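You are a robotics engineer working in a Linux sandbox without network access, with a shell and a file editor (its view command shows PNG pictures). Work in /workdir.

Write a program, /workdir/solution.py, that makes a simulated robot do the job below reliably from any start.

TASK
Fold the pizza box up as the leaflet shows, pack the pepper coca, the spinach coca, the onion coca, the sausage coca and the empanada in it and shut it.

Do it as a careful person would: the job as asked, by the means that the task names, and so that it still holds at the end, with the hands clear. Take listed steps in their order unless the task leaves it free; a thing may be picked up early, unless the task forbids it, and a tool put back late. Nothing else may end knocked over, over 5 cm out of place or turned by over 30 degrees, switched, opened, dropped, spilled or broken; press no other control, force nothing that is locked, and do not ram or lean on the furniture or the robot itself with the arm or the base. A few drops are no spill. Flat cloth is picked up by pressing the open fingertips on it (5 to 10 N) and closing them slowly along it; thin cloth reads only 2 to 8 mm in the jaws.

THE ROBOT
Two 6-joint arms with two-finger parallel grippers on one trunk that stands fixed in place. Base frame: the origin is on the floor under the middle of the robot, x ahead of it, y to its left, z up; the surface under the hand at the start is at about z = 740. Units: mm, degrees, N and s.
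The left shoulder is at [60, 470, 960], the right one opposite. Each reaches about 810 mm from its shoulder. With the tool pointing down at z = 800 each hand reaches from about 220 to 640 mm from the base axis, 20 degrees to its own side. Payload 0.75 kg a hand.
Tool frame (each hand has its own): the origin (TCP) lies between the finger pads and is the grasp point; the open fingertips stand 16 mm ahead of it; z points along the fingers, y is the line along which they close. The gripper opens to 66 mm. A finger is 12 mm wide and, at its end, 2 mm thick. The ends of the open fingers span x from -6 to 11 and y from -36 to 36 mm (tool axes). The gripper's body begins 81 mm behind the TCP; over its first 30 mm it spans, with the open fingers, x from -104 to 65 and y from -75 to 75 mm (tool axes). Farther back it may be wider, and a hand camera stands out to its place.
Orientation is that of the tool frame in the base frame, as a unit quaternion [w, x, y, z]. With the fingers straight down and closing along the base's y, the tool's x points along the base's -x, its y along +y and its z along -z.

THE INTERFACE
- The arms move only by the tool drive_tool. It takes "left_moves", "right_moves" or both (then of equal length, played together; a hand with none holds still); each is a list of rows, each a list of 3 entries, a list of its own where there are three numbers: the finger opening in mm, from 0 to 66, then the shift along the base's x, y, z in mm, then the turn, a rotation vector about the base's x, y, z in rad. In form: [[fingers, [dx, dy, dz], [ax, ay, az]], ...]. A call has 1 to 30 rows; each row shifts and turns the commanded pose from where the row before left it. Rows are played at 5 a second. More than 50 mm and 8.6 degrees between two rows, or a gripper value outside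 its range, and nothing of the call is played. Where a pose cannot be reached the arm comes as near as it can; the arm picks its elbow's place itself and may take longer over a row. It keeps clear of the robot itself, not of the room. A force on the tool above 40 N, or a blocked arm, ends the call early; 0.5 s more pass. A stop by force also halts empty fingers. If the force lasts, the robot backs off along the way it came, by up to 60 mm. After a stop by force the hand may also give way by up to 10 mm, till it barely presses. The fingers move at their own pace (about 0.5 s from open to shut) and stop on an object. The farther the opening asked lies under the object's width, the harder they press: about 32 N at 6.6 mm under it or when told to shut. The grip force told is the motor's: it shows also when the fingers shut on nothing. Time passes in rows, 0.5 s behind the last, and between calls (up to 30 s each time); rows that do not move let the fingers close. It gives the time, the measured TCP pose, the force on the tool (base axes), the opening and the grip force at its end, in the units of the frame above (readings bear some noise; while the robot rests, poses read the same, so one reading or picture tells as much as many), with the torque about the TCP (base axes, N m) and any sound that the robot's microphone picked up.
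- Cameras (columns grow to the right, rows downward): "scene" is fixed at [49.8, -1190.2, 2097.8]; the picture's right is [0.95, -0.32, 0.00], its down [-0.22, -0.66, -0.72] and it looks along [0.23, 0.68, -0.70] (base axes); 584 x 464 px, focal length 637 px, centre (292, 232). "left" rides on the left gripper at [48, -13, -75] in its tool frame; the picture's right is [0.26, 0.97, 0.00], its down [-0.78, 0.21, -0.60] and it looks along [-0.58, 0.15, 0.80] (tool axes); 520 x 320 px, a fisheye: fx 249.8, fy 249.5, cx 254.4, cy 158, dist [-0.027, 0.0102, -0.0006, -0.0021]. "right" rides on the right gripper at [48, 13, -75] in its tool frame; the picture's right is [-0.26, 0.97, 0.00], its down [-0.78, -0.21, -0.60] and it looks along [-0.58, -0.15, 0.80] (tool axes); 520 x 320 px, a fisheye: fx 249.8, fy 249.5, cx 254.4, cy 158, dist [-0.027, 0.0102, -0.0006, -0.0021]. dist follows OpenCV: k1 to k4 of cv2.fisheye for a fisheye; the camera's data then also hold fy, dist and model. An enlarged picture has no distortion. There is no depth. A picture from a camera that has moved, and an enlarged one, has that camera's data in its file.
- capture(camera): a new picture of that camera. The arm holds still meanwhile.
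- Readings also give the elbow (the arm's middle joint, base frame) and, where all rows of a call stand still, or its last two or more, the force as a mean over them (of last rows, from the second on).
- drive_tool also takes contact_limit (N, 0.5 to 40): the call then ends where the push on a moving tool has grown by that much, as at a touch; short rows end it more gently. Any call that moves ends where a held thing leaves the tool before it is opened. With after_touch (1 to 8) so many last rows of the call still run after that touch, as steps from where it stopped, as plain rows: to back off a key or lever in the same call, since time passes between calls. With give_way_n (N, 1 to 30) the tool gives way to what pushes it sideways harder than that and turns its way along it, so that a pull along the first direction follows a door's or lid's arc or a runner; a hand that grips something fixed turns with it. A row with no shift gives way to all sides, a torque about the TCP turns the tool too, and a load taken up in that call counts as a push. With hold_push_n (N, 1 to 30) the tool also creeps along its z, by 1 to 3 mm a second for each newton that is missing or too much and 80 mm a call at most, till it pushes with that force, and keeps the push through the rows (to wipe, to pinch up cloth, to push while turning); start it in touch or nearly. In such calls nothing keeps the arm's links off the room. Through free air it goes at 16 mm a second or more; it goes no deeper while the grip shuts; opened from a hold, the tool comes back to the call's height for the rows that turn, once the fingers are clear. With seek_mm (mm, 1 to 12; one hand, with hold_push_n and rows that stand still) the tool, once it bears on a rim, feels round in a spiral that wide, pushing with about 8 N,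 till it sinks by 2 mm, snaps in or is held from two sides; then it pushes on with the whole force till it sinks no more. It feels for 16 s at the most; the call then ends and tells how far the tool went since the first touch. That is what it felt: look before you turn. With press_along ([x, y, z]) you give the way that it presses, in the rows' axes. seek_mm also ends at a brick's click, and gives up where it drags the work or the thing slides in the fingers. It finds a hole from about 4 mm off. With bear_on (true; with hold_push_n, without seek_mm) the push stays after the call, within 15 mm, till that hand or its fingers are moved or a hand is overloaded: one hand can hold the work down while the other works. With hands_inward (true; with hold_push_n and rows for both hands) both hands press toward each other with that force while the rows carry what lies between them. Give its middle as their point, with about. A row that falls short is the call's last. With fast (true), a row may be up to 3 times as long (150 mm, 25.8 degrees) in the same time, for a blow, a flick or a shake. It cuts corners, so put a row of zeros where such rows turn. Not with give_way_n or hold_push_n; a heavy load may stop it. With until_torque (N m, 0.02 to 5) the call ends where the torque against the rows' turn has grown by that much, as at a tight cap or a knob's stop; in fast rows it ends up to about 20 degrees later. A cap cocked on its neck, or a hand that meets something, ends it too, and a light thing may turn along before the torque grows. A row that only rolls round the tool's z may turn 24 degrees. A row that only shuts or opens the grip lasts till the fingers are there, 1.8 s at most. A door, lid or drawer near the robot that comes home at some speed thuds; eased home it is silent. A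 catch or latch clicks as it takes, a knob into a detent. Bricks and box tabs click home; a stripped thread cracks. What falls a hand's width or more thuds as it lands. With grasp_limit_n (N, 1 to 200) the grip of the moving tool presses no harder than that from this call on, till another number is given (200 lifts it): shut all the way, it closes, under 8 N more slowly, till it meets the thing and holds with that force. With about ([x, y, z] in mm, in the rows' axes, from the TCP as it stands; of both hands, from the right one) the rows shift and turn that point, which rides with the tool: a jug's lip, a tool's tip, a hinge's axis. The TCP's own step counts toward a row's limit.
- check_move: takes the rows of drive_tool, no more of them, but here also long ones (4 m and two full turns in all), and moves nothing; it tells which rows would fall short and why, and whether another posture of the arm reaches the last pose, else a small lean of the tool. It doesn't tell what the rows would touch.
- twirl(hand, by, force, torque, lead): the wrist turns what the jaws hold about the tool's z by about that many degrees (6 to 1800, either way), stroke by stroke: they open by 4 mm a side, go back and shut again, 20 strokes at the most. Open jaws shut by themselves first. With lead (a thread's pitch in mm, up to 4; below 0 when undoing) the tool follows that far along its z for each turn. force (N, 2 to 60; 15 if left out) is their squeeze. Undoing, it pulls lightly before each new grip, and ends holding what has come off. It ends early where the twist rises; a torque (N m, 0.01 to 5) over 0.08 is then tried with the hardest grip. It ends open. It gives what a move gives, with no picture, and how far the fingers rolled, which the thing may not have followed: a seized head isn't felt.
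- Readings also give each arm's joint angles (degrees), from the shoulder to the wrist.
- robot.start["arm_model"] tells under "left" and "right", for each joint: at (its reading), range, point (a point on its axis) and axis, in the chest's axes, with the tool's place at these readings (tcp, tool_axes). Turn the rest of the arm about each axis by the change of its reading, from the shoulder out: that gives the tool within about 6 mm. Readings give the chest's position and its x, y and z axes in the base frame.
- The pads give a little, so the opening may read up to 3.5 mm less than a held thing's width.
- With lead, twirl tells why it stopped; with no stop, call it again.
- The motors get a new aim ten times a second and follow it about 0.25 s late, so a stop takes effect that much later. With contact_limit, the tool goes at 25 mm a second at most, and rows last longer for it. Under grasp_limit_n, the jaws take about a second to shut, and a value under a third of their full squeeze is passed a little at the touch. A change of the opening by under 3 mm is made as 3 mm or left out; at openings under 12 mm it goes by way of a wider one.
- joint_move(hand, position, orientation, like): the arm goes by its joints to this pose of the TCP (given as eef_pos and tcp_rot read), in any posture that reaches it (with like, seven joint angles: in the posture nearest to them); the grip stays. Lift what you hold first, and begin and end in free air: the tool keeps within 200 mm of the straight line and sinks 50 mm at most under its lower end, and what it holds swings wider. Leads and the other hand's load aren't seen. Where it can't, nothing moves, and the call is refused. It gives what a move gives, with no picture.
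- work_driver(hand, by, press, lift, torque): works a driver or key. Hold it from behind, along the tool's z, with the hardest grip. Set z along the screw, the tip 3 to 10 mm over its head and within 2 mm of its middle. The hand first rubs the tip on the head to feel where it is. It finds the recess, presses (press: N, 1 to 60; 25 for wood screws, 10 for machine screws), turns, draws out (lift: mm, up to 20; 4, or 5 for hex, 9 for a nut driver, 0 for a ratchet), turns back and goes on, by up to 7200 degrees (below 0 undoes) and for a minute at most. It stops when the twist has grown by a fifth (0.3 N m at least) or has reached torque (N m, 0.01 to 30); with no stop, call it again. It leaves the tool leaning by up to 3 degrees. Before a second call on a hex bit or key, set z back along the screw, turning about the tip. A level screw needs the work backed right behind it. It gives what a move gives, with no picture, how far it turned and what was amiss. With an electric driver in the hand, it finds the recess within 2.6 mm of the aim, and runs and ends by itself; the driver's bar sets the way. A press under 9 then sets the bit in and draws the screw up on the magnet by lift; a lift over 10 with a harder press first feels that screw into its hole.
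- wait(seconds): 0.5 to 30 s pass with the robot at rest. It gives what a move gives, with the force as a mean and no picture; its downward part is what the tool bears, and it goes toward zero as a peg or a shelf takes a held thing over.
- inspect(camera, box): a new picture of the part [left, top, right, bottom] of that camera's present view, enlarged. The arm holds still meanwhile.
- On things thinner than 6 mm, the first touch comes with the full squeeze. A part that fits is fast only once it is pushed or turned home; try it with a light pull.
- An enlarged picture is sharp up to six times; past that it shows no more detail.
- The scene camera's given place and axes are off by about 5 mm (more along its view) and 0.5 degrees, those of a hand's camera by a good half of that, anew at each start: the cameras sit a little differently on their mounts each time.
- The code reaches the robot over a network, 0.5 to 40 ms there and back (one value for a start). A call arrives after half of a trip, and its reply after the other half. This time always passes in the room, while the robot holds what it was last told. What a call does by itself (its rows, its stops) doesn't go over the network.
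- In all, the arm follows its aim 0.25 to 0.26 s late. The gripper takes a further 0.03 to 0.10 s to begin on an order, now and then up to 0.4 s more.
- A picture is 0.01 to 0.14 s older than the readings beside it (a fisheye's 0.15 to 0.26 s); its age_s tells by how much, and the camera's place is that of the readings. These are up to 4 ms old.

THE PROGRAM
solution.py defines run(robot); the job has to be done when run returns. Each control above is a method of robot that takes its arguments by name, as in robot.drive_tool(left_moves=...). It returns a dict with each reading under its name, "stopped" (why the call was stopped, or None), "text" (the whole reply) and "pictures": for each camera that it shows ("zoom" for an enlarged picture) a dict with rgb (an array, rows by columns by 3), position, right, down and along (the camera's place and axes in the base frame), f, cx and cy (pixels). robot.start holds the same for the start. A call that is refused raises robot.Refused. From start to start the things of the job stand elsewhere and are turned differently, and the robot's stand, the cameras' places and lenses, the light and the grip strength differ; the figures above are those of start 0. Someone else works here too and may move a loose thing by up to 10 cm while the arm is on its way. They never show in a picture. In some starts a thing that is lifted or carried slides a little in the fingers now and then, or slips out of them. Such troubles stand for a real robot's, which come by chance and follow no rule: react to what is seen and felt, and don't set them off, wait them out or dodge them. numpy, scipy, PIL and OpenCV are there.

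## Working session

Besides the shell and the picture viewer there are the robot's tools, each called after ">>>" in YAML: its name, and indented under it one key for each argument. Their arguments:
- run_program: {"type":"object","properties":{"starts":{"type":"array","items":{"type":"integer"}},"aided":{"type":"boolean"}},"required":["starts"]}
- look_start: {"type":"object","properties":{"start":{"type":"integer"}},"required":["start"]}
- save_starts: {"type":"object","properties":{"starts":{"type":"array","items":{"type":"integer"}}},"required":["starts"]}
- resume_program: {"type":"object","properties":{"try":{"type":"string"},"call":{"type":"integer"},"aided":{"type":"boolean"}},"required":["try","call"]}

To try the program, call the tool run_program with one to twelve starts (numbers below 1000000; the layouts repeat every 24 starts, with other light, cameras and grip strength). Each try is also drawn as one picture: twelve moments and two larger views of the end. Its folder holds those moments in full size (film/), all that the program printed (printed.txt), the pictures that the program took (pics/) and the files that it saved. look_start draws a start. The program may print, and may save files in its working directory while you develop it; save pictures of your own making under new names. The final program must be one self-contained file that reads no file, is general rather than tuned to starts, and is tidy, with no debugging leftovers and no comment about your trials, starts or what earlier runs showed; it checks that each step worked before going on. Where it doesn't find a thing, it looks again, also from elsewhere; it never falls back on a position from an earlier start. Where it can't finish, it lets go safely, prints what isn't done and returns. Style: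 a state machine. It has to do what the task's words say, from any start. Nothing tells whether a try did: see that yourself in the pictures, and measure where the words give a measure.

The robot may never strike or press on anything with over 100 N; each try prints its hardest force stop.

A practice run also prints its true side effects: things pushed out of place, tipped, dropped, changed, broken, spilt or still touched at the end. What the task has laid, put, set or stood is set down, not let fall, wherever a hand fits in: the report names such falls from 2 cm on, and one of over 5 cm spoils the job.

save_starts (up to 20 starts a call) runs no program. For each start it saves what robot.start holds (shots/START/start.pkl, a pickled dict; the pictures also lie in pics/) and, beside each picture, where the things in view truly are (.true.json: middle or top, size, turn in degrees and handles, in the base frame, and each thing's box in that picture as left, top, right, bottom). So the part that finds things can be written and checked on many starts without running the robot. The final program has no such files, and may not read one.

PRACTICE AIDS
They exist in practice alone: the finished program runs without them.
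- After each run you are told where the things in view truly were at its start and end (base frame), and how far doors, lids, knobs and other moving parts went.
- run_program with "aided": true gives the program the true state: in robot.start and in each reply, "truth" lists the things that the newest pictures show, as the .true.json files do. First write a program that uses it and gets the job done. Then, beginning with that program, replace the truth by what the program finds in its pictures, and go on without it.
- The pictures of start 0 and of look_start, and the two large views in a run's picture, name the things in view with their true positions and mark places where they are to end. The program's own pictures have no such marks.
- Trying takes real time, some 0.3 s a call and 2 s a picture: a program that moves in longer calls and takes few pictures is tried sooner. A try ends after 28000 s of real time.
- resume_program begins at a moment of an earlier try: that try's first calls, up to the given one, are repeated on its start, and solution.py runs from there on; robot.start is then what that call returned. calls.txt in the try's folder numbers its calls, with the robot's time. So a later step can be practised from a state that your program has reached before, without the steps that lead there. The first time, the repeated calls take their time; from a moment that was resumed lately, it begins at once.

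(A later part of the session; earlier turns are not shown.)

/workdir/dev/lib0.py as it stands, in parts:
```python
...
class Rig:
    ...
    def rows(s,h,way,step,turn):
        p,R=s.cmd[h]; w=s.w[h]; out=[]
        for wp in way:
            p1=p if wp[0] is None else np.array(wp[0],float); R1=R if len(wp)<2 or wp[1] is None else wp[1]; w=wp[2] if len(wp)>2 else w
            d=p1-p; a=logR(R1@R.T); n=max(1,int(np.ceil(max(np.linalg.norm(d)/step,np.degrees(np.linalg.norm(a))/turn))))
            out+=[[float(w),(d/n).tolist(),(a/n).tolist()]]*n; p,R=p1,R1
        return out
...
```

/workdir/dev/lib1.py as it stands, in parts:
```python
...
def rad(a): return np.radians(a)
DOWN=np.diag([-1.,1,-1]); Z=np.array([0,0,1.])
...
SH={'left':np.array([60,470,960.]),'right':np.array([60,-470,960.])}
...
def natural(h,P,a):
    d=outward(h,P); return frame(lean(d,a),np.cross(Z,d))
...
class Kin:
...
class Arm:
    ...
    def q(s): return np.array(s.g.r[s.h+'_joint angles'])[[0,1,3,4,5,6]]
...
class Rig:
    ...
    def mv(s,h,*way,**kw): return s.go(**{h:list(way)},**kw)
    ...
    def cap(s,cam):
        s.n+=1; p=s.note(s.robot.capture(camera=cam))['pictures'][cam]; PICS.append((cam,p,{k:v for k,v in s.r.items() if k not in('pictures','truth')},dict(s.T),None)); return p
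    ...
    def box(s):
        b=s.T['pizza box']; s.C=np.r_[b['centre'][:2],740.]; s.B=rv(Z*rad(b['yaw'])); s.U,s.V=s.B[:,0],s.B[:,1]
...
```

View /workdir/view/a.png

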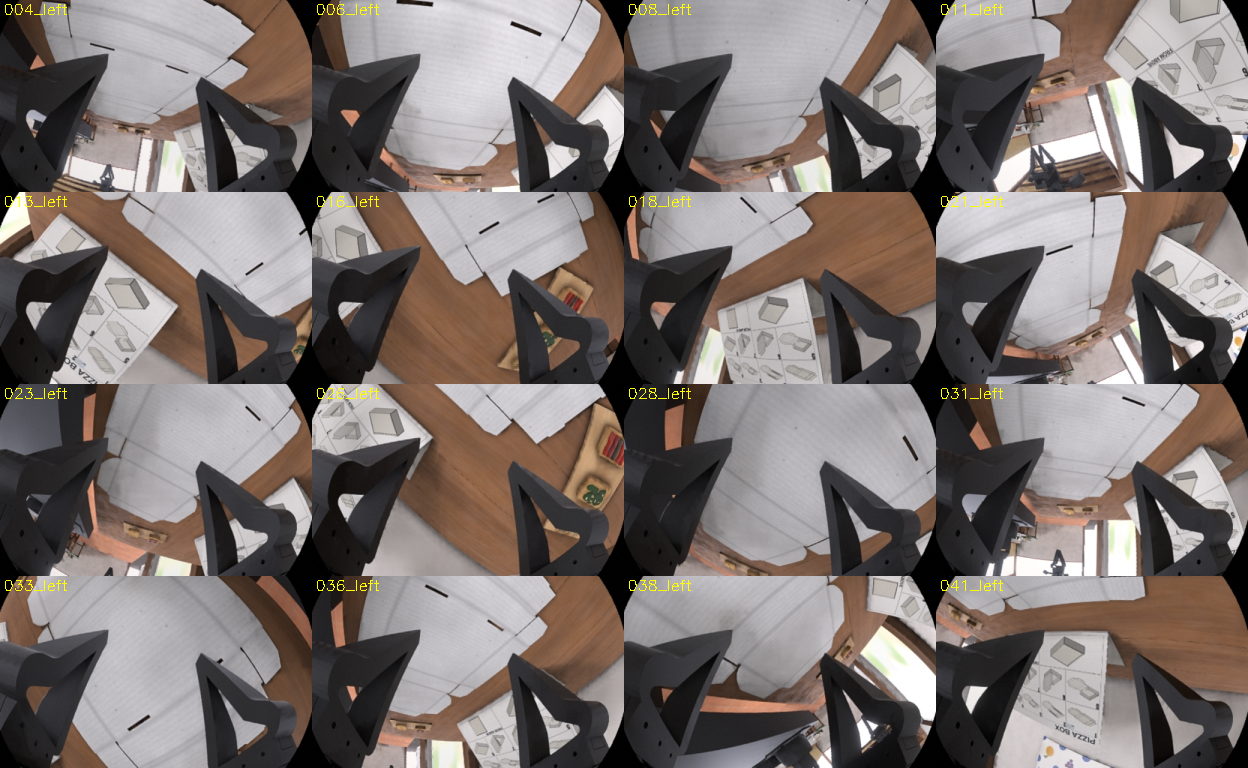

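View /workdir/view/b.png

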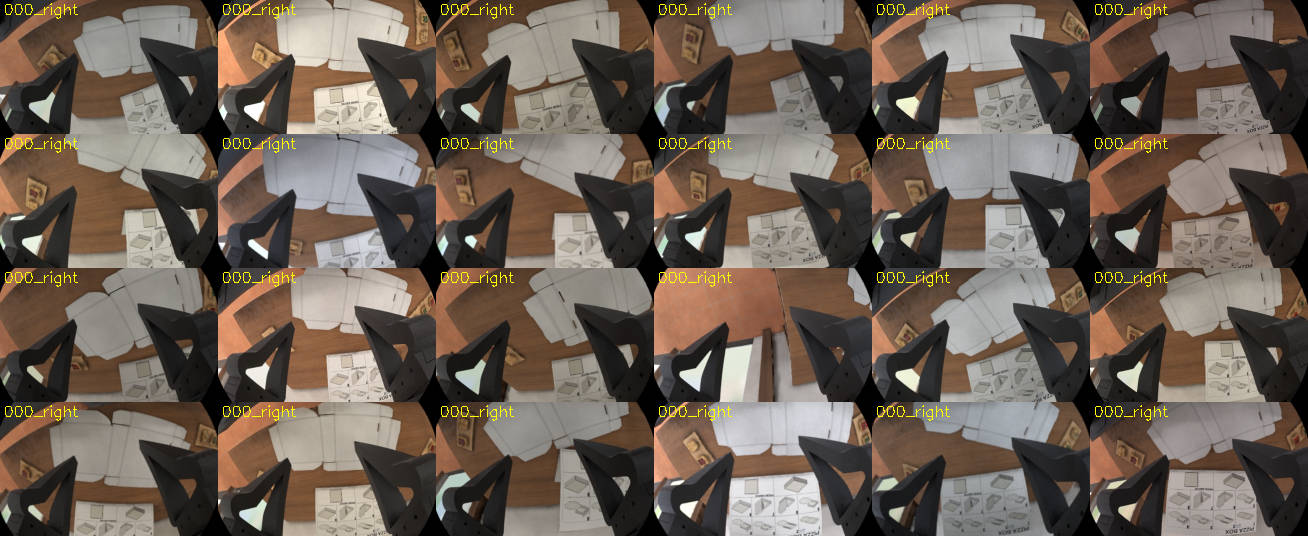

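```bash
cd /workdir; cat > dev/vis0.py <<'EOF'
import numpy as np, cv2
from scipy.spatial.transform import Rotation as Rot
from scipy import ndimage as ndi
def rv(v): return cv2.Rodrigues(np.asarray(v,float))[0]
def cam_pose(p):
    u,_,vt=np.linalg.svd(np.c_[p['right'],p['down'],p['along']]); return np.array(p['position'],float),u@vt
def project(p,X):
    "camera-frame points to pixels"
    if p.get('model')=='fisheye':
        r=np.hypot(X[...,0],X[...,1])+1e-9; t=np.arctan2(r,X[...,2]); k=p['dist']; t2=t*t
        s=t*(1+t2*(k[0]+t2*(k[1]+t2*(k[2]+t2*k[3]))))/r
        return np.stack([p['f']*X[...,0]*s+p['cx'],p['fy']*X[...,1]*s+p['cy']],-1)-0.5
    z=np.maximum(X[...,2],1e-3)
    return np.stack([p['f']*X[...,0]/z+p['cx'],p['f']*X[...,1]/z+p['cy']],-1)-0.5
def rays(p,px):
    px=np.asarray(px,float)+0.5; x=(px[...,0]-p['cx'])/p['f']; y=(px[...,1]-p['cy'])/p.get('fy',p['f'])
    if p.get('model')=='fisheye':
        d=np.hypot(x,y)+1e-9; t=d.copy(); k=p['dist']
        for _ in range(8): t2=t*t; t=d/(1+t2*(k[0]+t2*(k[1]+t2*(k[2]+t2*k[3]))))
        return np.stack([x/d*np.sin(t),y/d*np.sin(t),np.cos(t)],-1)
    v=np.stack([x,y,np.ones_like(x)],-1); return v/np.linalg.norm(v,axis=-1,keepdims=True)
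HALF=[(0,-199.8),(38,-199.8),(39,-202.3),(71,-202.3),(72,-199.8),(95,-199.8),(97,-149.2),(97,-142.7),(101.5,-142.7),(104.5,-142.7),(104.5,-146.5),(141,-146.5),(151,-127),(151,-88.2),(152.7,-88.2),(152.7,88.2),(151,88.2),(151,127),(141,146.5),(104.5,146.5),(97,146),(110,149),(124,157),(134,170),(139,187),(139,293),(97,308),(97,315.6),(92,315.6),(92,335),(80,357.6),(0,357.6)]
def outline(): h=np.array(HALF,float); return np.r_[h,h[-2:0:-1]*[-1,1]]
def sdf(poly,res=0.5,ext=(-260,260,-320,480)):
    W=int((ext[1]-ext[0])/res); H=int((ext[3]-ext[2])/res); m=np.zeros((H*4,W*4),np.uint8)
    cv2.fillPoly(m,[np.round(((poly-[ext[0],ext[2]])/res*4-.5)*16).astype(np.int32)],255,shift=4)
    d=(cv2.distanceTransform(255-m,cv2.DIST_L2,5)-cv2.distanceTransform(m,cv2.DIST_L2,5))*res/4
    d=cv2.resize(d,(W,H),interpolation=cv2.INTER_AREA); gy,gx=np.gradient(cv2.GaussianBlur(d,(0,0),1),res)
    def f(P):
        c=[(P[:,1]-ext[2])/res-.5,(P[:,0]-ext[0])/res-.5]
        return [ndi.map_coordinates(a,c,order=1,mode='nearest') for a in (d,gx,gy)]
    return f
def card_edges(rgb):
    "sub-pixel points where bright neutral card meets the brown table, and the way out of the card"
    im=cv2.GaussianBlur(rgb.astype(np.float32),(0,0),0.8)+4; B=im[...,2]; red=np.log(im[...,0]/B)
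    gx=cv2.Sobel(B,cv2.CV_32F,1,0)/8; gy=cv2.Sobel(B,cv2.CV_32F,0,1)/8; m=np.hypot(gx,gy)
    ys,xs=np.nonzero((m>4)&(m>0.07*B)); P=np.c_[xs,ys].astype(float); n=-np.c_[gx[ys,xs],gy[ys,xs]]/m[ys,xs,None]
    at=lambda a,t: ndi.map_coordinates(a,(P+n*t)[:,::-1].T,order=1,mode='nearest')
    a,b,c=at(m,-1),at(m,0),at(m,1); ok=(b>=a)&(b>c); P,n,a,b,c=P[ok],n[ok],a[ok],b[ok],c[ok]
    P+=n*(0.5*(a-c)/(a-2*b+c))[:,None]
    ok=(at(red,6)-at(red,-3)>0.35)&(at(B,-3)>1.5*at(B,5))&(at(red,-3)<0.35)&(at(B,-3)>45)
    return P[ok],n[ok]
def fit_cam(p,pos,R,f,E=None,prior=(10,.06),scales=(20,12,8,5,3,2,1.5,1,1)):
    "camera pose in the box frame (z=0 on the card's top)"
    P,n=card_edges(p['rgb']) if E is None else E; d=rays(p,P); d2=rays(p,P+n); x=np.zeros(6)
    L=np.diag([1/prior[0]**2]*3+[1/prior[1]**2]*3)
    for s in scales:
        for _ in range(3):
            c=pos+x[:3]; Rc=rv(x[3:])@R; w=d@Rc.T; t=-c[2]/np.minimum(w[:,2],-1e-3); Q=c+w*t[:,None]
            w2=d2@Rc.T; N=(c+w2*(-c[2]/np.minimum(w2[:,2],-1e-3))[:,None]-Q)[:,:2]
            e,gx,gy=f(Q); g=np.c_[gx,gy]; mmpx=np.abs((N*g).sum(1))+1e-3
            g3=np.c_[g,-(g*w[:,:2]).sum(1)/np.minimum(w[:,2],-1e-3)]
            J=np.c_[g3,np.cross(w*t[:,None],g3)]
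            sig=np.maximum(mmpx,t/p['f']); ok=((N*g).sum(1)>0.3*np.linalg.norm(N,axis=1))&(w[:,2]<-0.15)
            r=e/sig; W=ok/(1+(r/s)**2)**2/sig**2/(6*max(1,s))
            H=J.T@(J*W[:,None])+L; x-=np.linalg.solve(H,J.T@(W*e)+L@x)
    inl=ok&(abs(r)<2)
    return pos+x[:3],rv(x[3:])@R,dict(H=H,n=inl.sum(),rms=np.sqrt(np.mean(r[inl]**2)) if inl.any() else 9,Q=Q[inl],x=x,tot=len(P))
def rectify(p,pos,R,ext=(-200,200,-250,400),res=1.):
    u,v=np.meshgrid(np.arange(ext[0],ext[1],res)+res/2,np.arange(ext[2],ext[3],res)+res/2)
    X=(np.stack([u,v,0*u],-1)-pos)@R; px=project(p,X).astype(np.float32); px[X[...,2]<0.2*np.linalg.norm(X,axis=-1)]=-9
    return cv2.remap(p['rgb'],px[...,0],px[...,1],cv2.INTER_CUBIC)
def draw(p,pos,R,polys,sc=1):
    im=cv2.resize(p['rgb'][...,::-1],None,fx=sc,fy=sc,interpolation=cv2.INTER_CUBIC)
    for poly in polys:
        P=np.concatenate([np.linspace(a,b,max(2,int(np.linalg.norm(a-b)/4))) for a,b in zip(poly,np.roll(poly,-1,0))])
        if P.shape[1]==2: P=np.c_[P,np.zeros(len(P))]
        X=(P-pos)@R
        for x,y in (project(p,X[X[:,2]>5])+.5)*sc: cv2.circle(im,(int(x),int(y)),0,(0,255,0),-1)
    return im
EOF
cat > dev/cal1.py <<'EOF'
import sys,pickle; sys.path.insert(0,'/workdir/dev')
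from vis0 import *
np.set_printoptions(precision=1,suppress=True,linewidth=200)
f=sdf(outline()); out={}
for st in (21,3):
    LOG,PICS=pickle.load(open(f'/workdir/runs/010_start{st}/log.pkl','rb')); ims=[]; out[st]=[]
    for cam,p,r,T,cmd in PICS:
        b=T['pizza box']; C=np.r_[b['centre'][:2],743.]; B=rv([0,0,np.radians(b['yaw'])])
        pos,R=cam_pose(p); pos=B.T@(pos-C); R=B.T@R
        p1,R1,i=fit_cam(p,pos,R,f); sd=np.sqrt(np.diag(np.linalg.inv(i['H'])))
        print(st,cam,B@i['x'][:3],np.degrees(B@i['x'][3:]),i['n'],i['tot'],'%.2f'%i['rms'],'sd %.1f %.2f'%(sd[:3].max(),np.degrees(sd[3:].max())))
        ims.append(draw(p,p1,R1,[outline()])); out[st].append((cam,p,r,B,C,p1,R1,i))
    if st==21: cv2.imwrite('/workdir/view/a.png',np.vstack([np.hstack(ims[k:k+3]) for k in (0,3,6,24)]))
pickle.dump(out,open('/workdir/dev/cal1.pkl','wb'))
EOF
time python3 dev/cal1.py | awk 'NR%2==1'
```

```text
21 left [-4.4 -1.6 -2.3] [ 2.4 -0.9 -1.2] 513 719 0.45 sd 1.1 0.19
21 left [-4.5 -5.5  0.1] [-0.2 -1.9 -2.5] 439 723 0.24 sd 2.0 0.34
21 left [-5.2 -3.6 -0.9] [-0.3 -2.  -1.9] 307 1074 0.32 sd 7.3 1.07
21 left [-9.4 -5.6  1.9] [ 2.  -2.8 -0.8] 374 880 0.28 sd 1.8 0.38
21 left [-5.5 -5.6 -3. ] [ 1.4 -2.7 -0.7] 530 963 0.41 sd 2.0 0.33
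21 left [-3.7 -3.8 -2.7] [ 1.3 -2.3 -1.1] 392 445 0.26 sd 2.7 0.51
21 left [-2.4 -8.5 -5.5] [ 2.3 -0.7 -1.2] 569 711 0.61 sd 1.7 0.33
21 left [-8.5 -7.2 -0.5] [-0.3 -2.  -2.1] 304 964 0.38 sd 3.1 0.40
21 left [-6.2 -4.3 -0.2] [-0.6 -1.5 -2.5] 339 744 0.24 sd 4.5 0.63
21 left [-1.9 -3.7  2.6] [ 2.  -0.1 -1.2] 596 905 0.51 sd 0.9 0.20
21 left [-2.1 -0.8 -4.8] [ 0.4 -2.2 -1.8] 367 734 0.28 sd 3.3 0.53
21 right [ 1.8 -1.2 -6.4] [-3.1 -0.1  2.5] 675 769 0.32 sd 1.2 0.25
21 right [-5.8 -0.9 -1.9] [-1.6 -0.5  3.8] 364 562 0.29 sd 6.1 1.11
21 right [ 2.5 -0.1 -4.7] [-2.4 -1.4  0.2] 378 549 0.31 sd 3.7 0.54
21 right [ 1.9  2.1 -8.1] [-2.2  0.6  2.4] 193 825 0.38 sd 7.7 1.56
21 right [ 6.4 13.2  2.1] [-3.4 -1.   0.4] 353 624 0.54 sd 3.0 0.60
21 right [-4.8  0.6 -9.5] [-1.6 -0.2  3.2] 560 952 0.49 sd 1.4 0.29
21 right [  9.   -0.1 -13.9] [-0.4 -0.7  4.7] 478 1146 0.48 sd 2.7 0.47
21 right [ 2.9  2.9 -4.9] [-2.7 -0.5  2.1] 426 730 0.34 sd 4.9 0.76
21 right [ 5.1 10.  -0.8] [-3.5 -0.8  1.9] 446 747 0.34 sd 1.1 0.23
21 right [ 3.2 -3.  -1.5] [-2.7 -2.1 -0.3] 537 786 0.34 sd 1.7 0.31
21 right [ 4.  10.1  1.3] [-2.9 -1.3  1.7] 490 763 0.36 sd 1.7 0.27
3 left [-6.8  3.6 -0.6] [ 0.3 -1.7  1.5] 588 1131 0.45 sd 0.9 0.18
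3 left [-6.7 -5.6  2.7] [-1.5 -0.6  0.2] 444 867 0.26 sd 2.5 0.48
3 left [-6.2 -4.7  5.2] [-1.3 -1.   0.9] 432 966 0.38 sd 6.0 0.87
3 left [-11.2  -0.3   5.3] [-0.3 -2.4  1.3] 356 1219 0.28 sd 1.9 0.44
3 left [-8.7 -5.   0.8] [-0.8 -1.7  1.3] 556 1013 0.42 sd 1.6 0.28
3 left [-4.6 -5.   1.3] [-0.8 -1.1  1.2] 427 571 0.32 sd 2.2 0.41
3 left [-4.2  1.8 -0.7] [-0.5 -1.5  1.4] 639 888 0.65 sd 1.3 0.27
3 left [-7.9 -1.2  3.5] [-1.6 -1.1  0.5] 332 1077 0.35 sd 2.7 0.34
3 left [-5.4 -2.1  2.6] [-1.9 -0.9  0.3] 466 865 0.24 sd 2.8 0.51
3 left [-3.6  1.2 -0.9] [-0.  -1.4  1.3] 513 812 0.43 sd 1.2 0.26
3 left [-6.8 -1.2 -0.1] [-1.1 -1.7  0.9] 331 778 0.41 sd 3.6 0.47
3 right [ 1.9 -3.4  9. ] [ 1.3  1.2 -0.4] 468 564 0.59 sd 1.3 0.25
3 right [ -5.8 -10.8   8.3] [ 0.5  1.1 -1.1] 392 653 0.27 sd 4.7 1.03
3 right [  2.8 -14.    1.8] [1.8 1.7 0.5] 305 705 0.28 sd 4.9 0.75
3 right [ 1.2 -2.6  2.2] [ 0.5  0.9 -0.8] 226 701 0.19 sd 6.1 0.96
3 right [ 4.8 -4.6  3.8] [ 0.2  1.8 -0.5] 424 804 0.57 sd 1.6 0.29
3 right [-1.5 -5.9  5.9] [ 1.2  0.6 -0.5] 619 893 0.42 sd 2.6 0.53
3 right [  1.1 -15.7   5.2] [2.5 2.  1. ] 423 1013 0.33 sd 4.3 0.89
3 right [-0.1 -6.2  4.8] [ 0.6  1.6 -0.7] 465 826 0.49 sd 5.5 0.74
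3 right [ 4.1 -8.   3.7] [ 0.8  1.7 -0.4] 459 801 0.40 sd 1.4 0.27
3 right [-0.  -3.   3.5] [0.7 2.3 0. ] 503 884 0.32 sd 1.6 0.27
3 right [  5.4 -10.2   3.5] [ 0.2  1.9 -0.7] 509 988 0.50 sd 2.0 0.31
real	0m2.495s
user	0m2.368s
sys	0m0.279s
```

View /workdir/view/a.png

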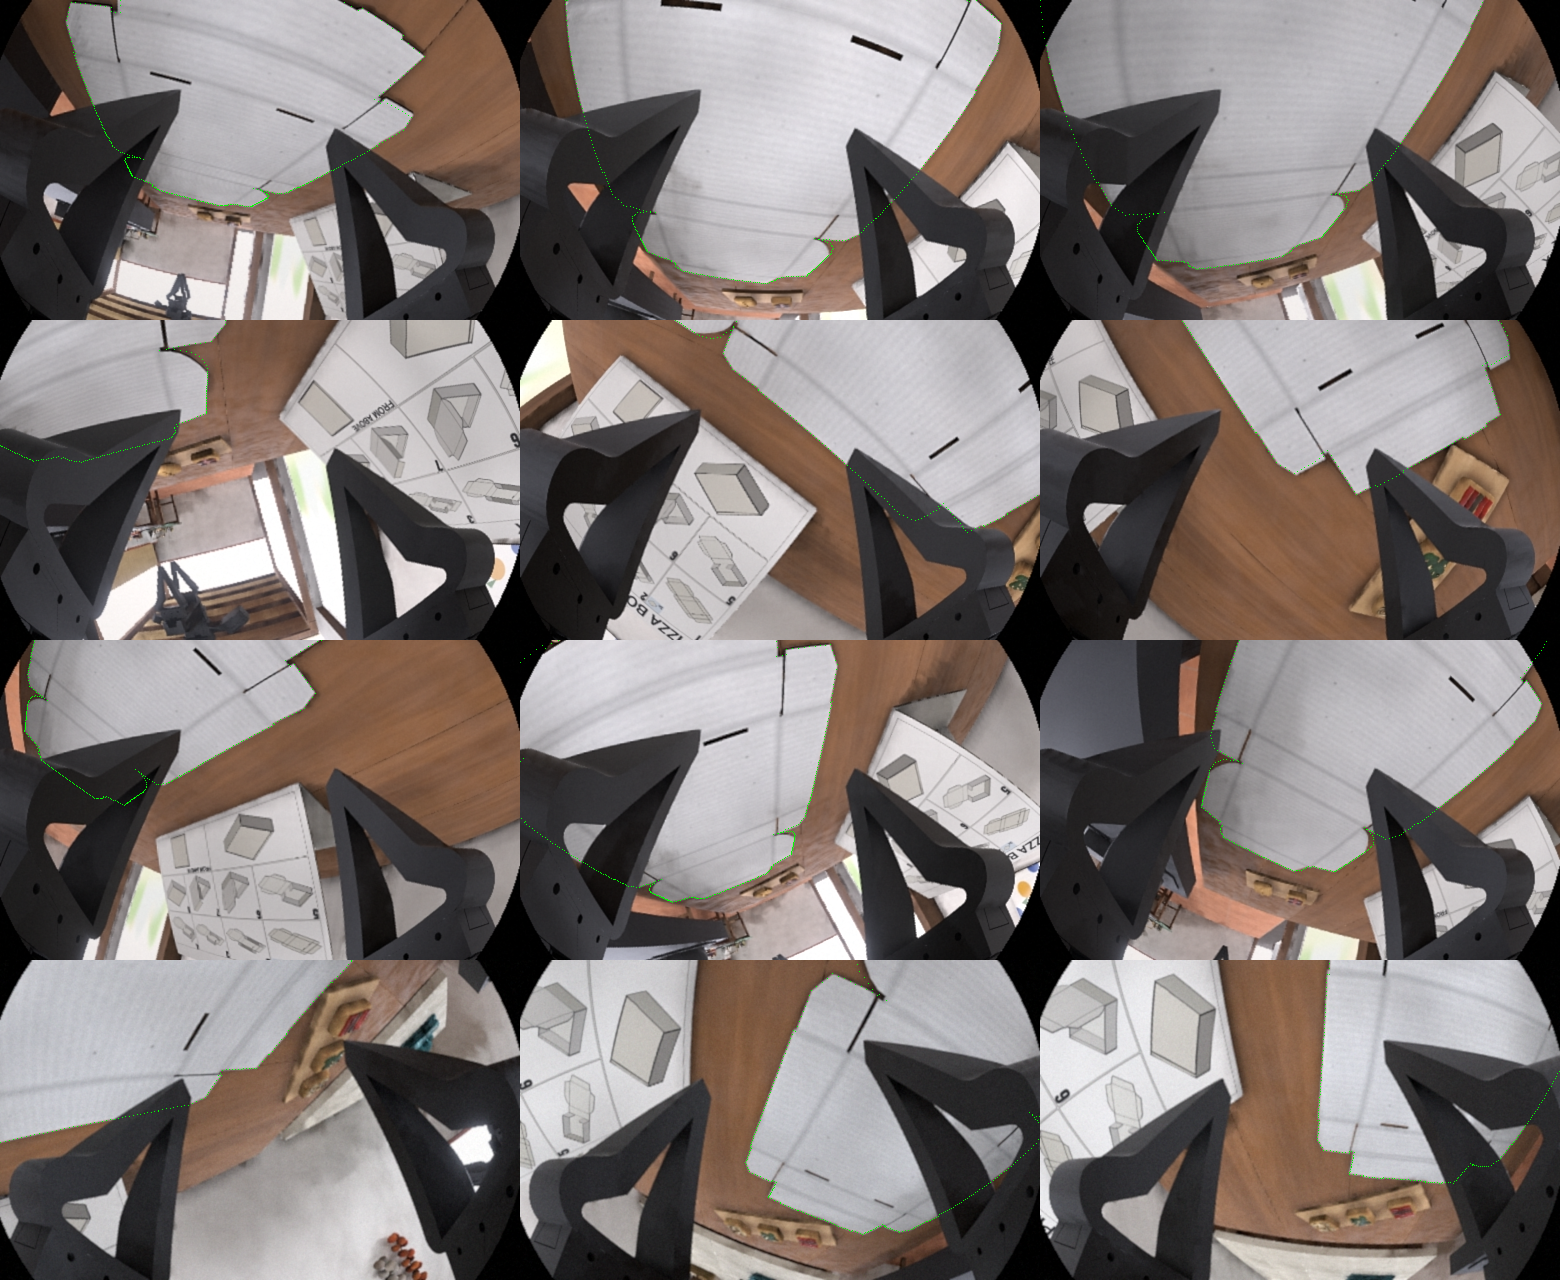

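```bash
cd /workdir; cat > dev/cal2.py <<'EOF'
import sys,pickle; sys.path.insert(0,'/workdir/dev')
from vis0 import *
D=pickle.load(open('/workdir/dev/cal1.pkl','rb'))
ext=(-170,170,-220,370); res=.4; S=[];Q=[]
for st in D:
    for cam,p,r,B,C,p1,R1,i in D[st]:
        im=rectify(p,p1,R1,ext,res).astype(np.float32)
        u,v=np.meshgrid(np.arange(ext[0],ext[1],res)+res/2,np.arange(ext[2],ext[3],res)+res/2)
        d=np.sqrt((u-p1[0])**2+(v-p1[1])**2+p1[2]**2); w=(p1[2]/d**2*100)**4
        dark=cv2.morphologyEx((im.max(2)<60).astype(np.uint8),cv2.MORPH_OPEN,np.ones((19,19))); dark=cv2.dilate(dark,np.ones((15,15)))
        w=w*(dark==0); S.append((im*w[...,None],w)); Q.append(i['Q'])
im=sum(a for a,b in S)/(sum(b for a,b in S)[...,None]+1e-9)
im=im[...,::-1].astype(np.uint8).copy(); np.save('/workdir/dev/rect.npy',im)
o=(outline()-[ext[0],ext[2]])/res-.5
cv2.polylines(im,[np.round(o*16).astype(np.int32)],True,(0,255,0),1,cv2.LINE_AA,4)
cv2.imwrite('/workdir/view/a.png',np.rot90(im))
Q=np.concatenate(Q); Q[:,0]=abs(Q[:,0]); H=np.array(HALF,float)
for a,b in zip(H[:-1],H[1:]):
    L=np.linalg.norm(b-a); t=(b-a)/L; n=np.array([t[1],-t[0]]); s=(Q[:,:2]-a)@t; e=(Q[:,:2]-a)@n; m=(s>1)&(s<L-1)&(abs(e)<2.5)
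    if m.sum()>20: c=np.polyfit(s[m],e[m],1); print(a,b,m.sum(),'%.2f %.2f'%(c[1],c[1]+c[0]*L))
EOF
python3 dev/cal2.py
```

```text
bash:  2199 Killed                     python3 dev/cal2.py
```

View /workdir/view/a.png

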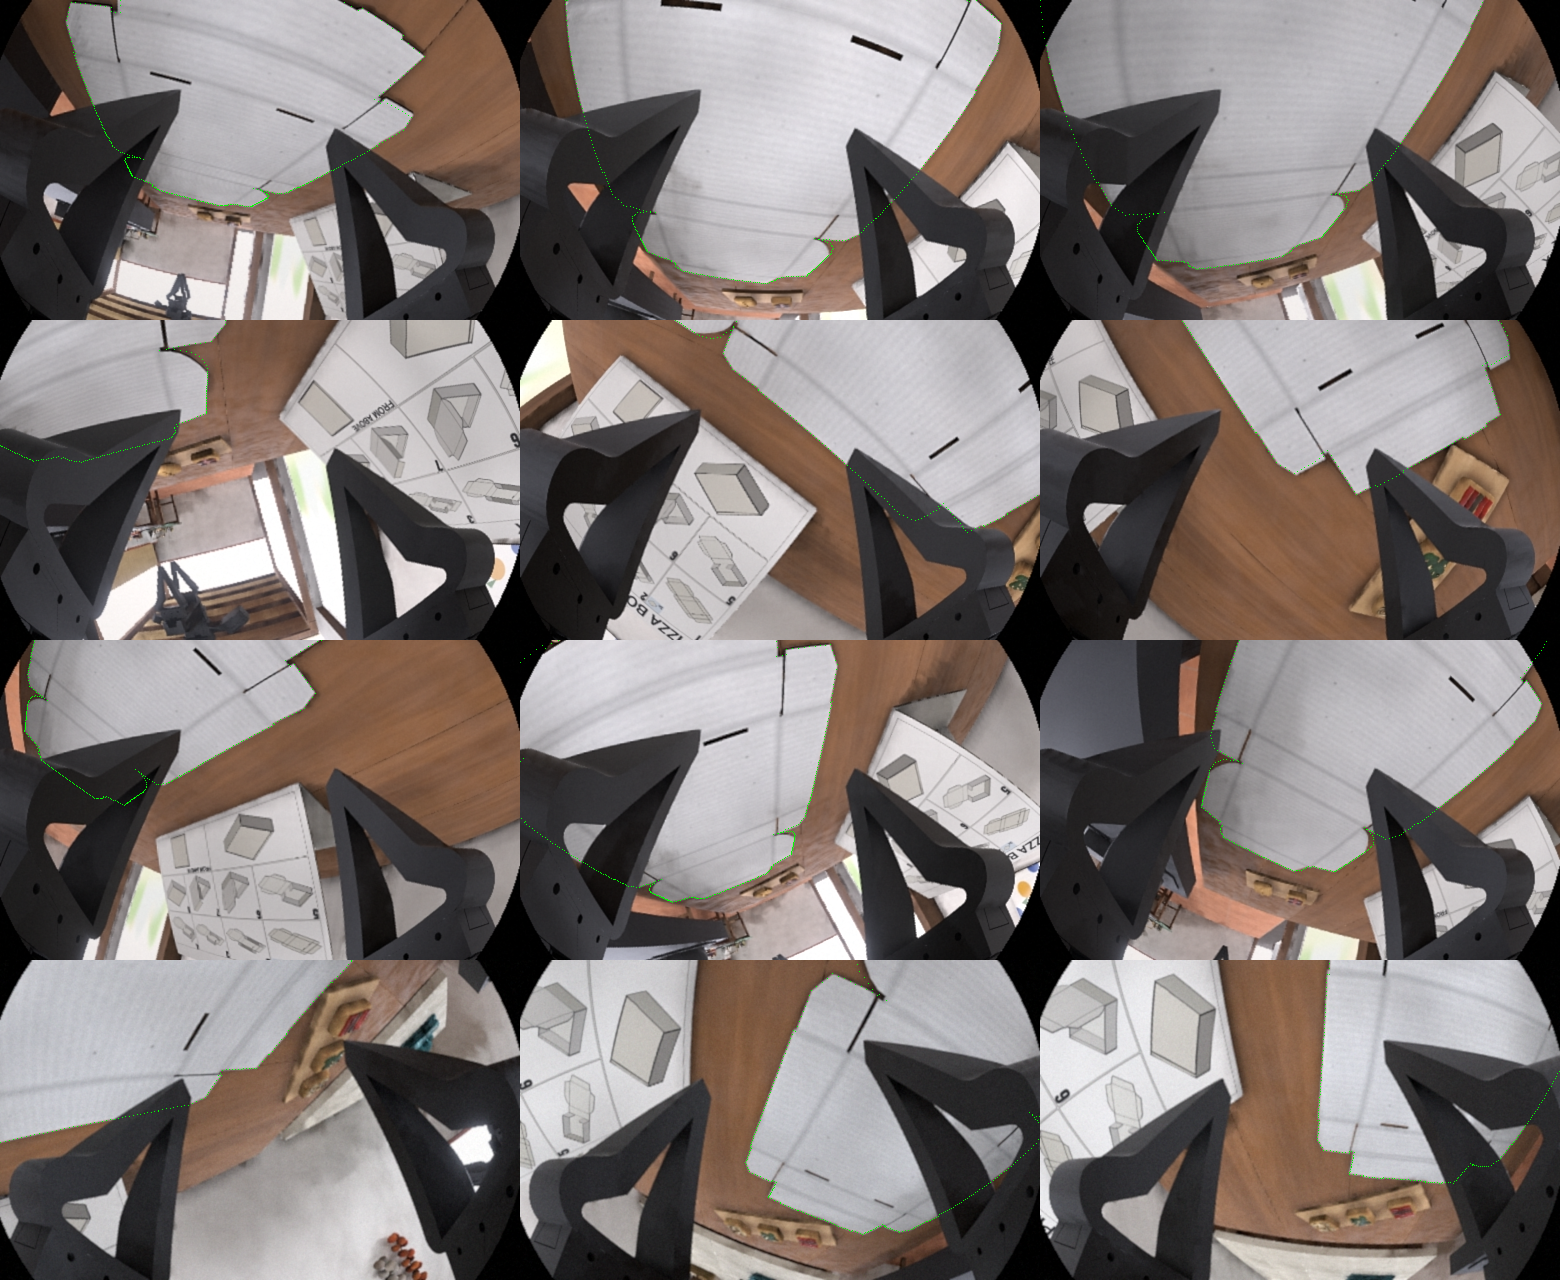

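```bash
cd /workdir; free -m | head -2; sed -i 's/S=\[\];Q=\[\]/SA=0;SB=0;Q=[]/; s/S.append((im\*w\[...,None\],w));/SA=SA+im*w[...,None]; SB=SB+w;/; s/^im=sum.*/im=SA\/(SB[...,None]+1e-9)/; s/res=.4;/res=.5;/' dev/cal2.py; python3 dev/cal2.py && cp view/a.png view/c.png
```

```text
               total        used        free      shared  buff/cache   available
Mem:            3984         248        3826          13          66        3736
[   0.  -199.8] [  38.  -199.8] 2472 -0.30 -0.20
[  38.  -199.8] [  39.  -202.3] 45 -0.50 -0.40
[  39.  -202.3] [  71.  -202.3] 1971 0.01 0.24
[  71.  -202.3] [  72.  -199.8] 47 -1.12 1.65
[  72.  -199.8] [  95.  -199.8] 1189 0.01 -0.55
[  95.  -199.8] [  97.  -149.2] 2404 0.12 1.08
[  97.  -149.2] [  97.  -142.7] 120 0.61 1.46
[  97.  -142.7] [ 101.5 -142.7] 140 0.63 -0.33
[ 104.5 -146.5] [ 141.  -146.5] 1797 0.57 0.64
[ 141.  -146.5] [ 151. -127.] 1239 0.36 0.00
[ 151. -127.] [151.  -88.2] 2413 -0.12 -0.21
[152.7 -88.2] [152.7  88.2] 11877 -0.02 0.07
[151.   88.2] [151. 127.] 2027 -0.06 -0.17
[151. 127.] [141.  146.5] 1144 -0.29 -0.15
[141.  146.5] [104.5 146.5] 1356 0.17 0.21
[ 97. 146.] [110. 149.] 27 -1.07 1.89
[110. 149.] [124. 157.] 70 0.45 -1.28
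[134. 170.] [139. 187.] 92 -1.57 0.74
[139. 187.] [139. 293.] 2239 0.36 0.50
[139. 293.] [ 97. 308.] 1002 -0.43 0.73
[ 97. 308.] [ 97.  315.6] 102 1.93 -2.06
[ 97.  315.6] [ 92.  315.6] 64 -2.13 0.64
[ 92.  315.6] [ 92. 335.] 121 -0.09 -2.72
[ 92. 335.] [ 80.  357.6] 190 -2.18 0.10
[ 80.  357.6] [  0.  357.6] 1652 0.16 0.13
```

View /workdir/view/c.png

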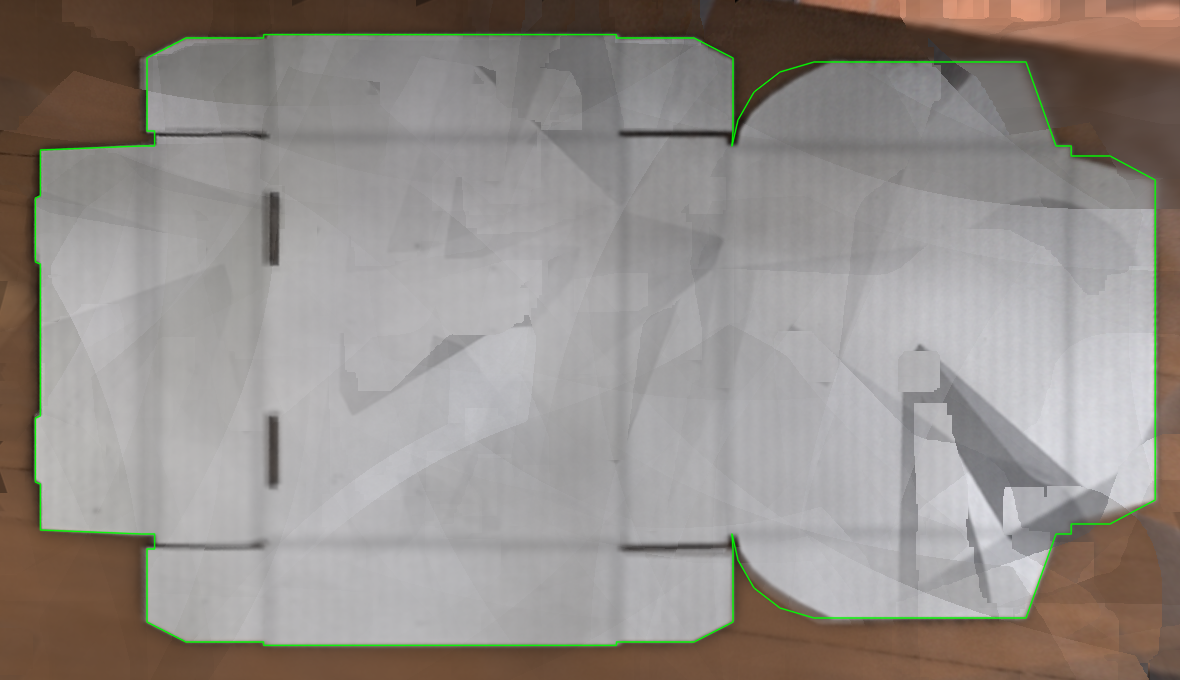

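```bash
cd /workdir; cat > dev/cal3.py <<'EOF'
import sys,pickle; sys.path.insert(0,'/workdir/dev')
from vis0 import *
D=pickle.load(open('/workdir/dev/cal1.pkl','rb')); Q=[]
for st in D:
    for cam,p,r,B,C,p1,R1,i in D[st]:
        P,n=card_edges(p['rgb']); w=rays(p,P)@R1.T; t=-p1[2]/w[:,2]; q=p1+w*t[:,None]; Q.append(q[(t>0)&(t/abs(w[:,2])<650)])
Q=np.concatenate(Q); Q[:,0]=abs(Q[:,0]); s=6
def pan(u0,u1,v0,v1):
    im=np.full(((u1-u0)*s,(v1-v0)*s,3),255,np.uint8)
    for k in range(u0,u1,10): cv2.line(im,(0,(k-u0)*s),(9999,(k-u0)*s),(220,220,220)); cv2.putText(im,str(k),(0,(k-u0)*s),0,.4,(0,0,0))
    for k in range(v0,v1,10): cv2.line(im,((k-v0)*s,0),((k-v0)*s,9999),(220,220,220)); cv2.putText(im,str(k),((k-v0)*s,12),0,.4,(0,0,0))
    for u,v,_ in Q: cv2.circle(im,(int((v-v0)*s),int((u-u0)*s)),0,(200,0,0))
    cv2.polylines(im,[np.round((np.array(HALF)[:,::-1]-[v0,u0])*s).astype(np.int32)],False,(0,0,255)); return im
cv2.imwrite('/workdir/view/c.png',pan(70,160,130,370))
EOF
python3 dev/cal3.py
```

```text
(no output)
```

View /workdir/view/c.png

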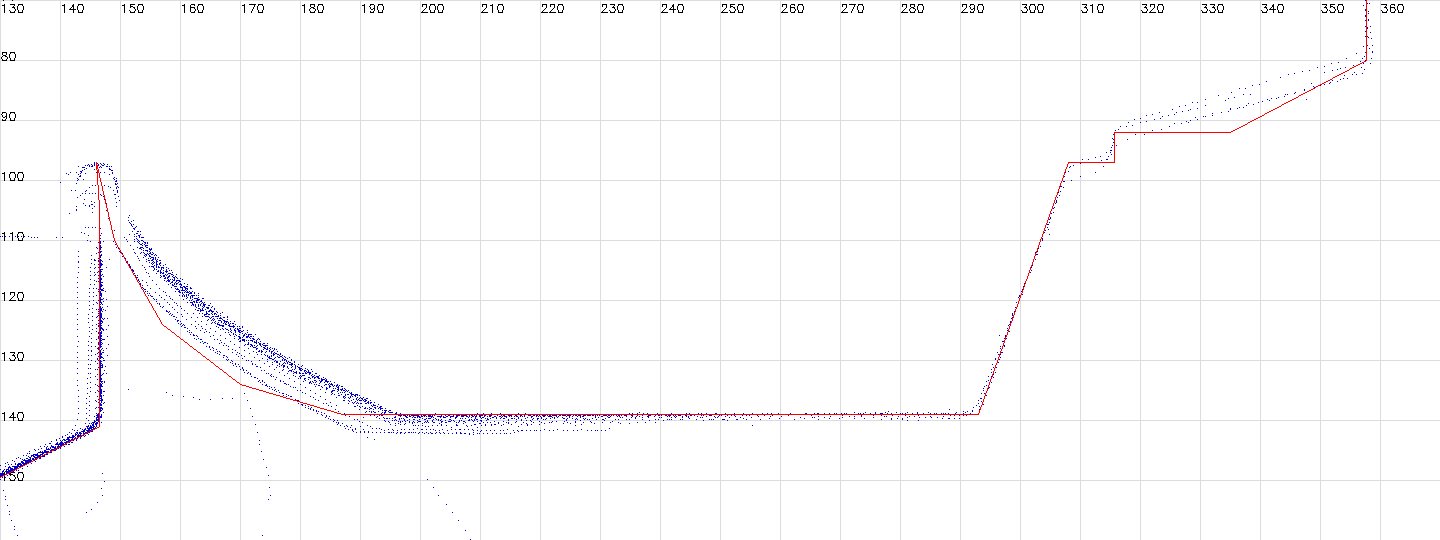

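```bash
cd /workdir; python3 - <<'EOF'
s=open('dev/vis0.py').read()
import re
s=re.sub(r'HALF=\[.*\]\n','HALF=[(0,-199.8),(38.5,-199.8),(38.5,-202.4),(71.5,-202.4),(71.5,-199.8),(95,-199.8),(98,-149.2),(98,-142.7),(104.5,-142.7),(104.5,-146.8),(141,-146.8),(150.9,-127),(150.9,-88.2),(152.7,-88.2),(152.7,88.2),(150.9,88.2),(150.9,127),(141,146.8),(104.5,146.8),(104.5,142.7),(97,142.7),(97,149),(108,152),(116,159),(124,169),(132,182),(139,196),(139,292.5),(97,308),(97,315.6),(92,315.6),(80,357.6),(0,357.6)]\n',s)
open('dev/vis0.py','w').write(s)
EOF
python3 dev/cal1.py >/dev/null; cat > dev/cal4.py <<'EOF'
import sys,pickle; sys.path.insert(0,'/workdir/dev')
from vis0 import *
exec(open('/workdir/dev/lib1.py').read())
from scipy.optimize import least_squares
np.set_printoptions(precision=2)
D=pickle.load(open('/workdir/dev/cal1.pkl','rb'))
def axes(k,q):
    R=np.eye(3); t=np.zeros(3); P=[];A=[]
    for i in range(6):
        P.append(R@k.pt[i]+t); A.append(R@k.ax[i]); Ri=rv(k.ax[i]*rad(q[i]-k.at[i])); t=t+R@(k.pt[i]-Ri@k.pt[i]); R=R@Ri
    return np.array(P),np.array(A),R@k.p0+t,R@k.R0
def grav(k,q):
    P,A,p,R=axes(k,q); wr=p-R[:,2]*200
    M=[((P[1]+P[2])/2,.8,2),((P[2]+wr)/2,.7,3),(p-R[:,2]*125-R[:,0]*8,.9,6)]
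    return np.array([sum(np.cross(c-P[i],-Z*m*9.81)@A[i] for c,m,n in M if i<n) for i in range(6)])/1000
for st in D:
  S=pickle.load(open(f'/workdir/shots/{st}/start.pkl','rb'))
  for h in SH:
    k=Kin(S['arm_model'][h]); rows=[]; qprev=None
    for cam,p,r,B,C,p1,R1,i in D[st]:
        if cam!=h: continue
        q=np.array(r[h+'_joint angles'])[[0,1,3,4,5,6]]; P,A,tp,tR=axes(k,q); pos,R=cam_pose(p)
        Jq=np.r_[np.cross(A,pos-P).T,A.T]; T=np.kron(np.eye(2),B)
        y=T@i['x']; H=T@(i['H']-np.diag([.01]*3+[1/.06**2]*3))@T.T*3; 
        ev,V=np.linalg.eigh(H); Hs=(V*np.sqrt(np.maximum(ev,0)))@V.T
        Cv=np.linalg.inv(H+1e-4*np.eye(6))+np.diag([.3**2]*3+[.001**2]*3); Hs=np.linalg.cholesky(np.linalg.inv(Cv)).T
        Jm=np.kron(np.eye(2),tR); Jb=np.zeros((6,6)); Jb[:3,:3]=np.eye(3); Jb[3:,3:]=np.eye(3); Jb[:3,3:]=np.cross(np.eye(3),pos-C).T
        gq=grav(k,q); dq=np.sign(q-qprev) if qprev is not None else 0*q; qprev=q
        rows.append((y,Hs,dict(off=Jq*rad(1),mount=Jm*([1]*3+[rad(1)]*3),box=Jb*([1]*3+[rad(1)]*3),sag=Jq*rad(gq),sgn=Jq*rad(np.tanh(gq/.05)),back=Jq*rad(dq),gain=Jq*rad(rad(q-[0,0,60,0,60,0])))))
    PR=dict(off=[1.5]*6,mount=[3]*3+[.4]*3,box=[.5,.5,.3,.05,.05,.3],sag=[.01,.5,.5,2,2,2],sgn=[.5]*6,back=[.5]*6,gain=[1]*6)
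    for use in (['off','mount','box'],['off','mount','box','sag'],['off','mount','box','sag','sgn'],['off','mount','box','sag','back'],['off','mount','box','sag','gain'],list(PR)):
        A=np.concatenate([Hs@np.hstack([J[u] for u in use]) for y,Hs,J in rows]); b=np.concatenate([Hs@y for y,Hs,J in rows]); pr=np.concatenate([PR[u] for u in use])
        x=np.linalg.solve(A.T@A+np.diag(1/pr**2),A.T@b); e=A@x-b
        print(st,h,use[3:],'chi %.2f'%np.sqrt(np.mean(e**2)))
    for j,u in enumerate(use): print('    ',u,x[6*j:6*j+6])
EOF
python3 dev/cal4.py
```

```text
21 left [] chi 1.71
21 left ['sag'] chi 1.69
21 left ['sag', 'sgn'] chi 1.68
21 left ['sag', 'back'] chi 1.65
21 left ['sag', 'gain'] chi 1.65
21 left ['sag', 'sgn', 'back', 'gain'] chi 1.61
     off [ 1.37 -0.33 -0.02 -2.94 -1.44  1.23]
     mount [ 0.09 -0.44 -0.52  0.31  0.14 -0.04]
     box [ 0.03 -0.06 -0.13 -0.01 -0.06 -0.02]
     sag [ 0.    0.03  0.01 -0.69  0.71 -0.17]
     sgn [ 0.   -0.04 -0.    0.08 -0.05  0.13]
     back [-0.01  0.04  0.03 -0.05 -0.01 -0.01]
     gain [ 0.11  0.24  0.31 -0.07  0.33 -0.06]
21 right [] chi 1.81
21 right ['sag'] chi 1.72
21 right ['sag', 'sgn'] chi 1.71
21 right ['sag', 'back'] chi 1.68
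21 right ['sag', 'gain'] chi 1.68
21 right ['sag', 'sgn', 'back', 'gain'] chi 1.65
     off [ 1.06  1.77 -1.52 -3.42  1.61  0.62]
     mount [-3.97 -4.79 -0.55  0.03  0.41  0.11]
     box [ 0.28  0.74 -0.34 -0.03 -0.1  -0.57]
     sag [ 0.   -0.1   0.09 -0.67 -0.84 -0.89]
     sgn [ 0.    0.2  -0.17  0.06 -0.    0.18]
     back [-0.02 -0.01 -0.02 -0.02 -0.    0.06]
     gain [-0.09 -0.05 -0.1  -0.04 -0.23  0.06]
3 left [] chi 1.88
3 left ['sag'] chi 1.88
3 left ['sag', 'sgn'] chi 1.88
3 left ['sag', 'back'] chi 1.81
3 left ['sag', 'gain'] chi 1.81
3 left ['sag', 'sgn', 'back', 'gain'] chi 1.70
     off [ 0.09 -0.04  0.19 -0.09 -1.94 -0.08]
     mount [-0.83 -0.38 -2.28  0.08  0.3   0.03]
     box [-1.17  1.34 -0.65 -0.2  -0.16  1.12]
     sag [ 0.   -0.13  0.11 -0.16  0.14  0.03]
     sgn [ 0.   -0.    0.02  0.02 -0.05  0.12]
     back [-0.09  0.02 -0.01 -0.06 -0.01 -0.  ]
     gain [ 0.58  0.91  0.08 -0.18  0.03 -0.03]
3 right [] chi 1.53
3 right ['sag'] chi 1.52
3 right ['sag', 'sgn'] chi 1.52
3 right ['sag', 'back'] chi 1.49
3 right ['sag', 'gain'] chi 1.50
3 right ['sag', 'sgn', 'back', 'gain'] chi 1.47
     off [-0.86 -0.19  0.53  2.    0.38 -0.48]
     mount [ 3.58  0.63 -3.65 -0.16  0.2  -0.04]
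     box [ 0.07 -0.4  -0.12  0.05  0.02  0.93]
     sag [ 0.   -0.05  0.   -0.29  0.1  -0.25]
     sgn [ 0.   -0.02  0.06  0.05 -0.01  0.14]
     back [-0.    0.01 -0.01 -0.06 -0.02  0.06]
     gain [-0.14  0.12 -0.17  0.02 -0.03 -0.04]
```

```bash
cd /workdir
cat > dev/e8.py <<'EOF'
def main(g,robot):
    g.box(); U,V,W=g.U,g.V,g.W
    for h in SH:
        o='right' if h=='left' else 'left'
        g.mv(o,(np.array([330,400*(1 if o=='left' else -1),980.]),DOWN),free=True)
        P=W(0,40,70); g.mv(h,(P,natural(h,P,15),66),free=True)
        for w in (66,44,22,0):
            g.mv(h,(None,None,w),(None,),(None,),(None,)); g.cap(h)
            p=robot.inspect(camera=h,box=[160,40,360,200])['pictures']['zoom']; PICS.append((h,p,{k:v for k,v in g.r.items() if k not in('pictures','truth')},dict(g.T),None))
        g.mv(h,(P+Z*150,None,66))
EOF
cat dev/lib1.py dev/e8.py > solution.py; python3 dev/fake.py 3;python3 dev/fake.py 21; python3 - <<'EOF'
import pickle,json
import numpy as np
for s in (0,1,2,3,14):
    S=pickle.load(open(f'/workdir/shots/{s}/start.pkl','rb')); T=json.load(open(f'/workdir/shots/{s}/pics/000_scene.true.json'))['things']
    print(s,S['chest position'],[t['foot_top_z'] for t in T if 'foot_top_z' in t][:1],{k:v for k,v in S['pictures']['left'].items() if k in('f','cx','cy','fy','dist')})
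EOF
```

```text
   WARN 15 {'left elbow': 17}
0 [-0.1, -0.1, 960.0] [[740.0, 743.0]] {'f': 249.8, 'cx': 254.4, 'cy': 158.0, 'fy': 249.5, 'dist': array([-0.027 ,  0.0102, -0.0006, -0.0021])}
1 [0.0, 0.1, 960.1] [[740.0, 743.0]] {'f': 249.8, 'cx': 254.4, 'cy': 158.0, 'fy': 249.5, 'dist': array([-0.027 ,  0.0102, -0.0006, -0.0021])}
2 [-0.1, 0.0, 959.9] [[740.0, 743.0]] {'f': 249.8, 'cx': 254.4, 'cy': 158.0, 'fy': 249.5, 'dist': array([-0.027 ,  0.0102, -0.0006, -0.0021])}
3 [-0.0, 0.1, 960.1] [[740.0, 743.0]] {'f': 249.8, 'cx': 254.4, 'cy': 158.0, 'fy': 249.5, 'dist': array([-0.027 ,  0.0102, -0.0006, -0.0021])}
14 [-0.0, -0.0, 959.7] [[740.0, 743.0]] {'f': 249.8, 'cx': 254.4, 'cy': 158.0, 'fy': 249.5, 'dist': array([-0.027 ,  0.0102, -0.0006, -0.0021])}
```

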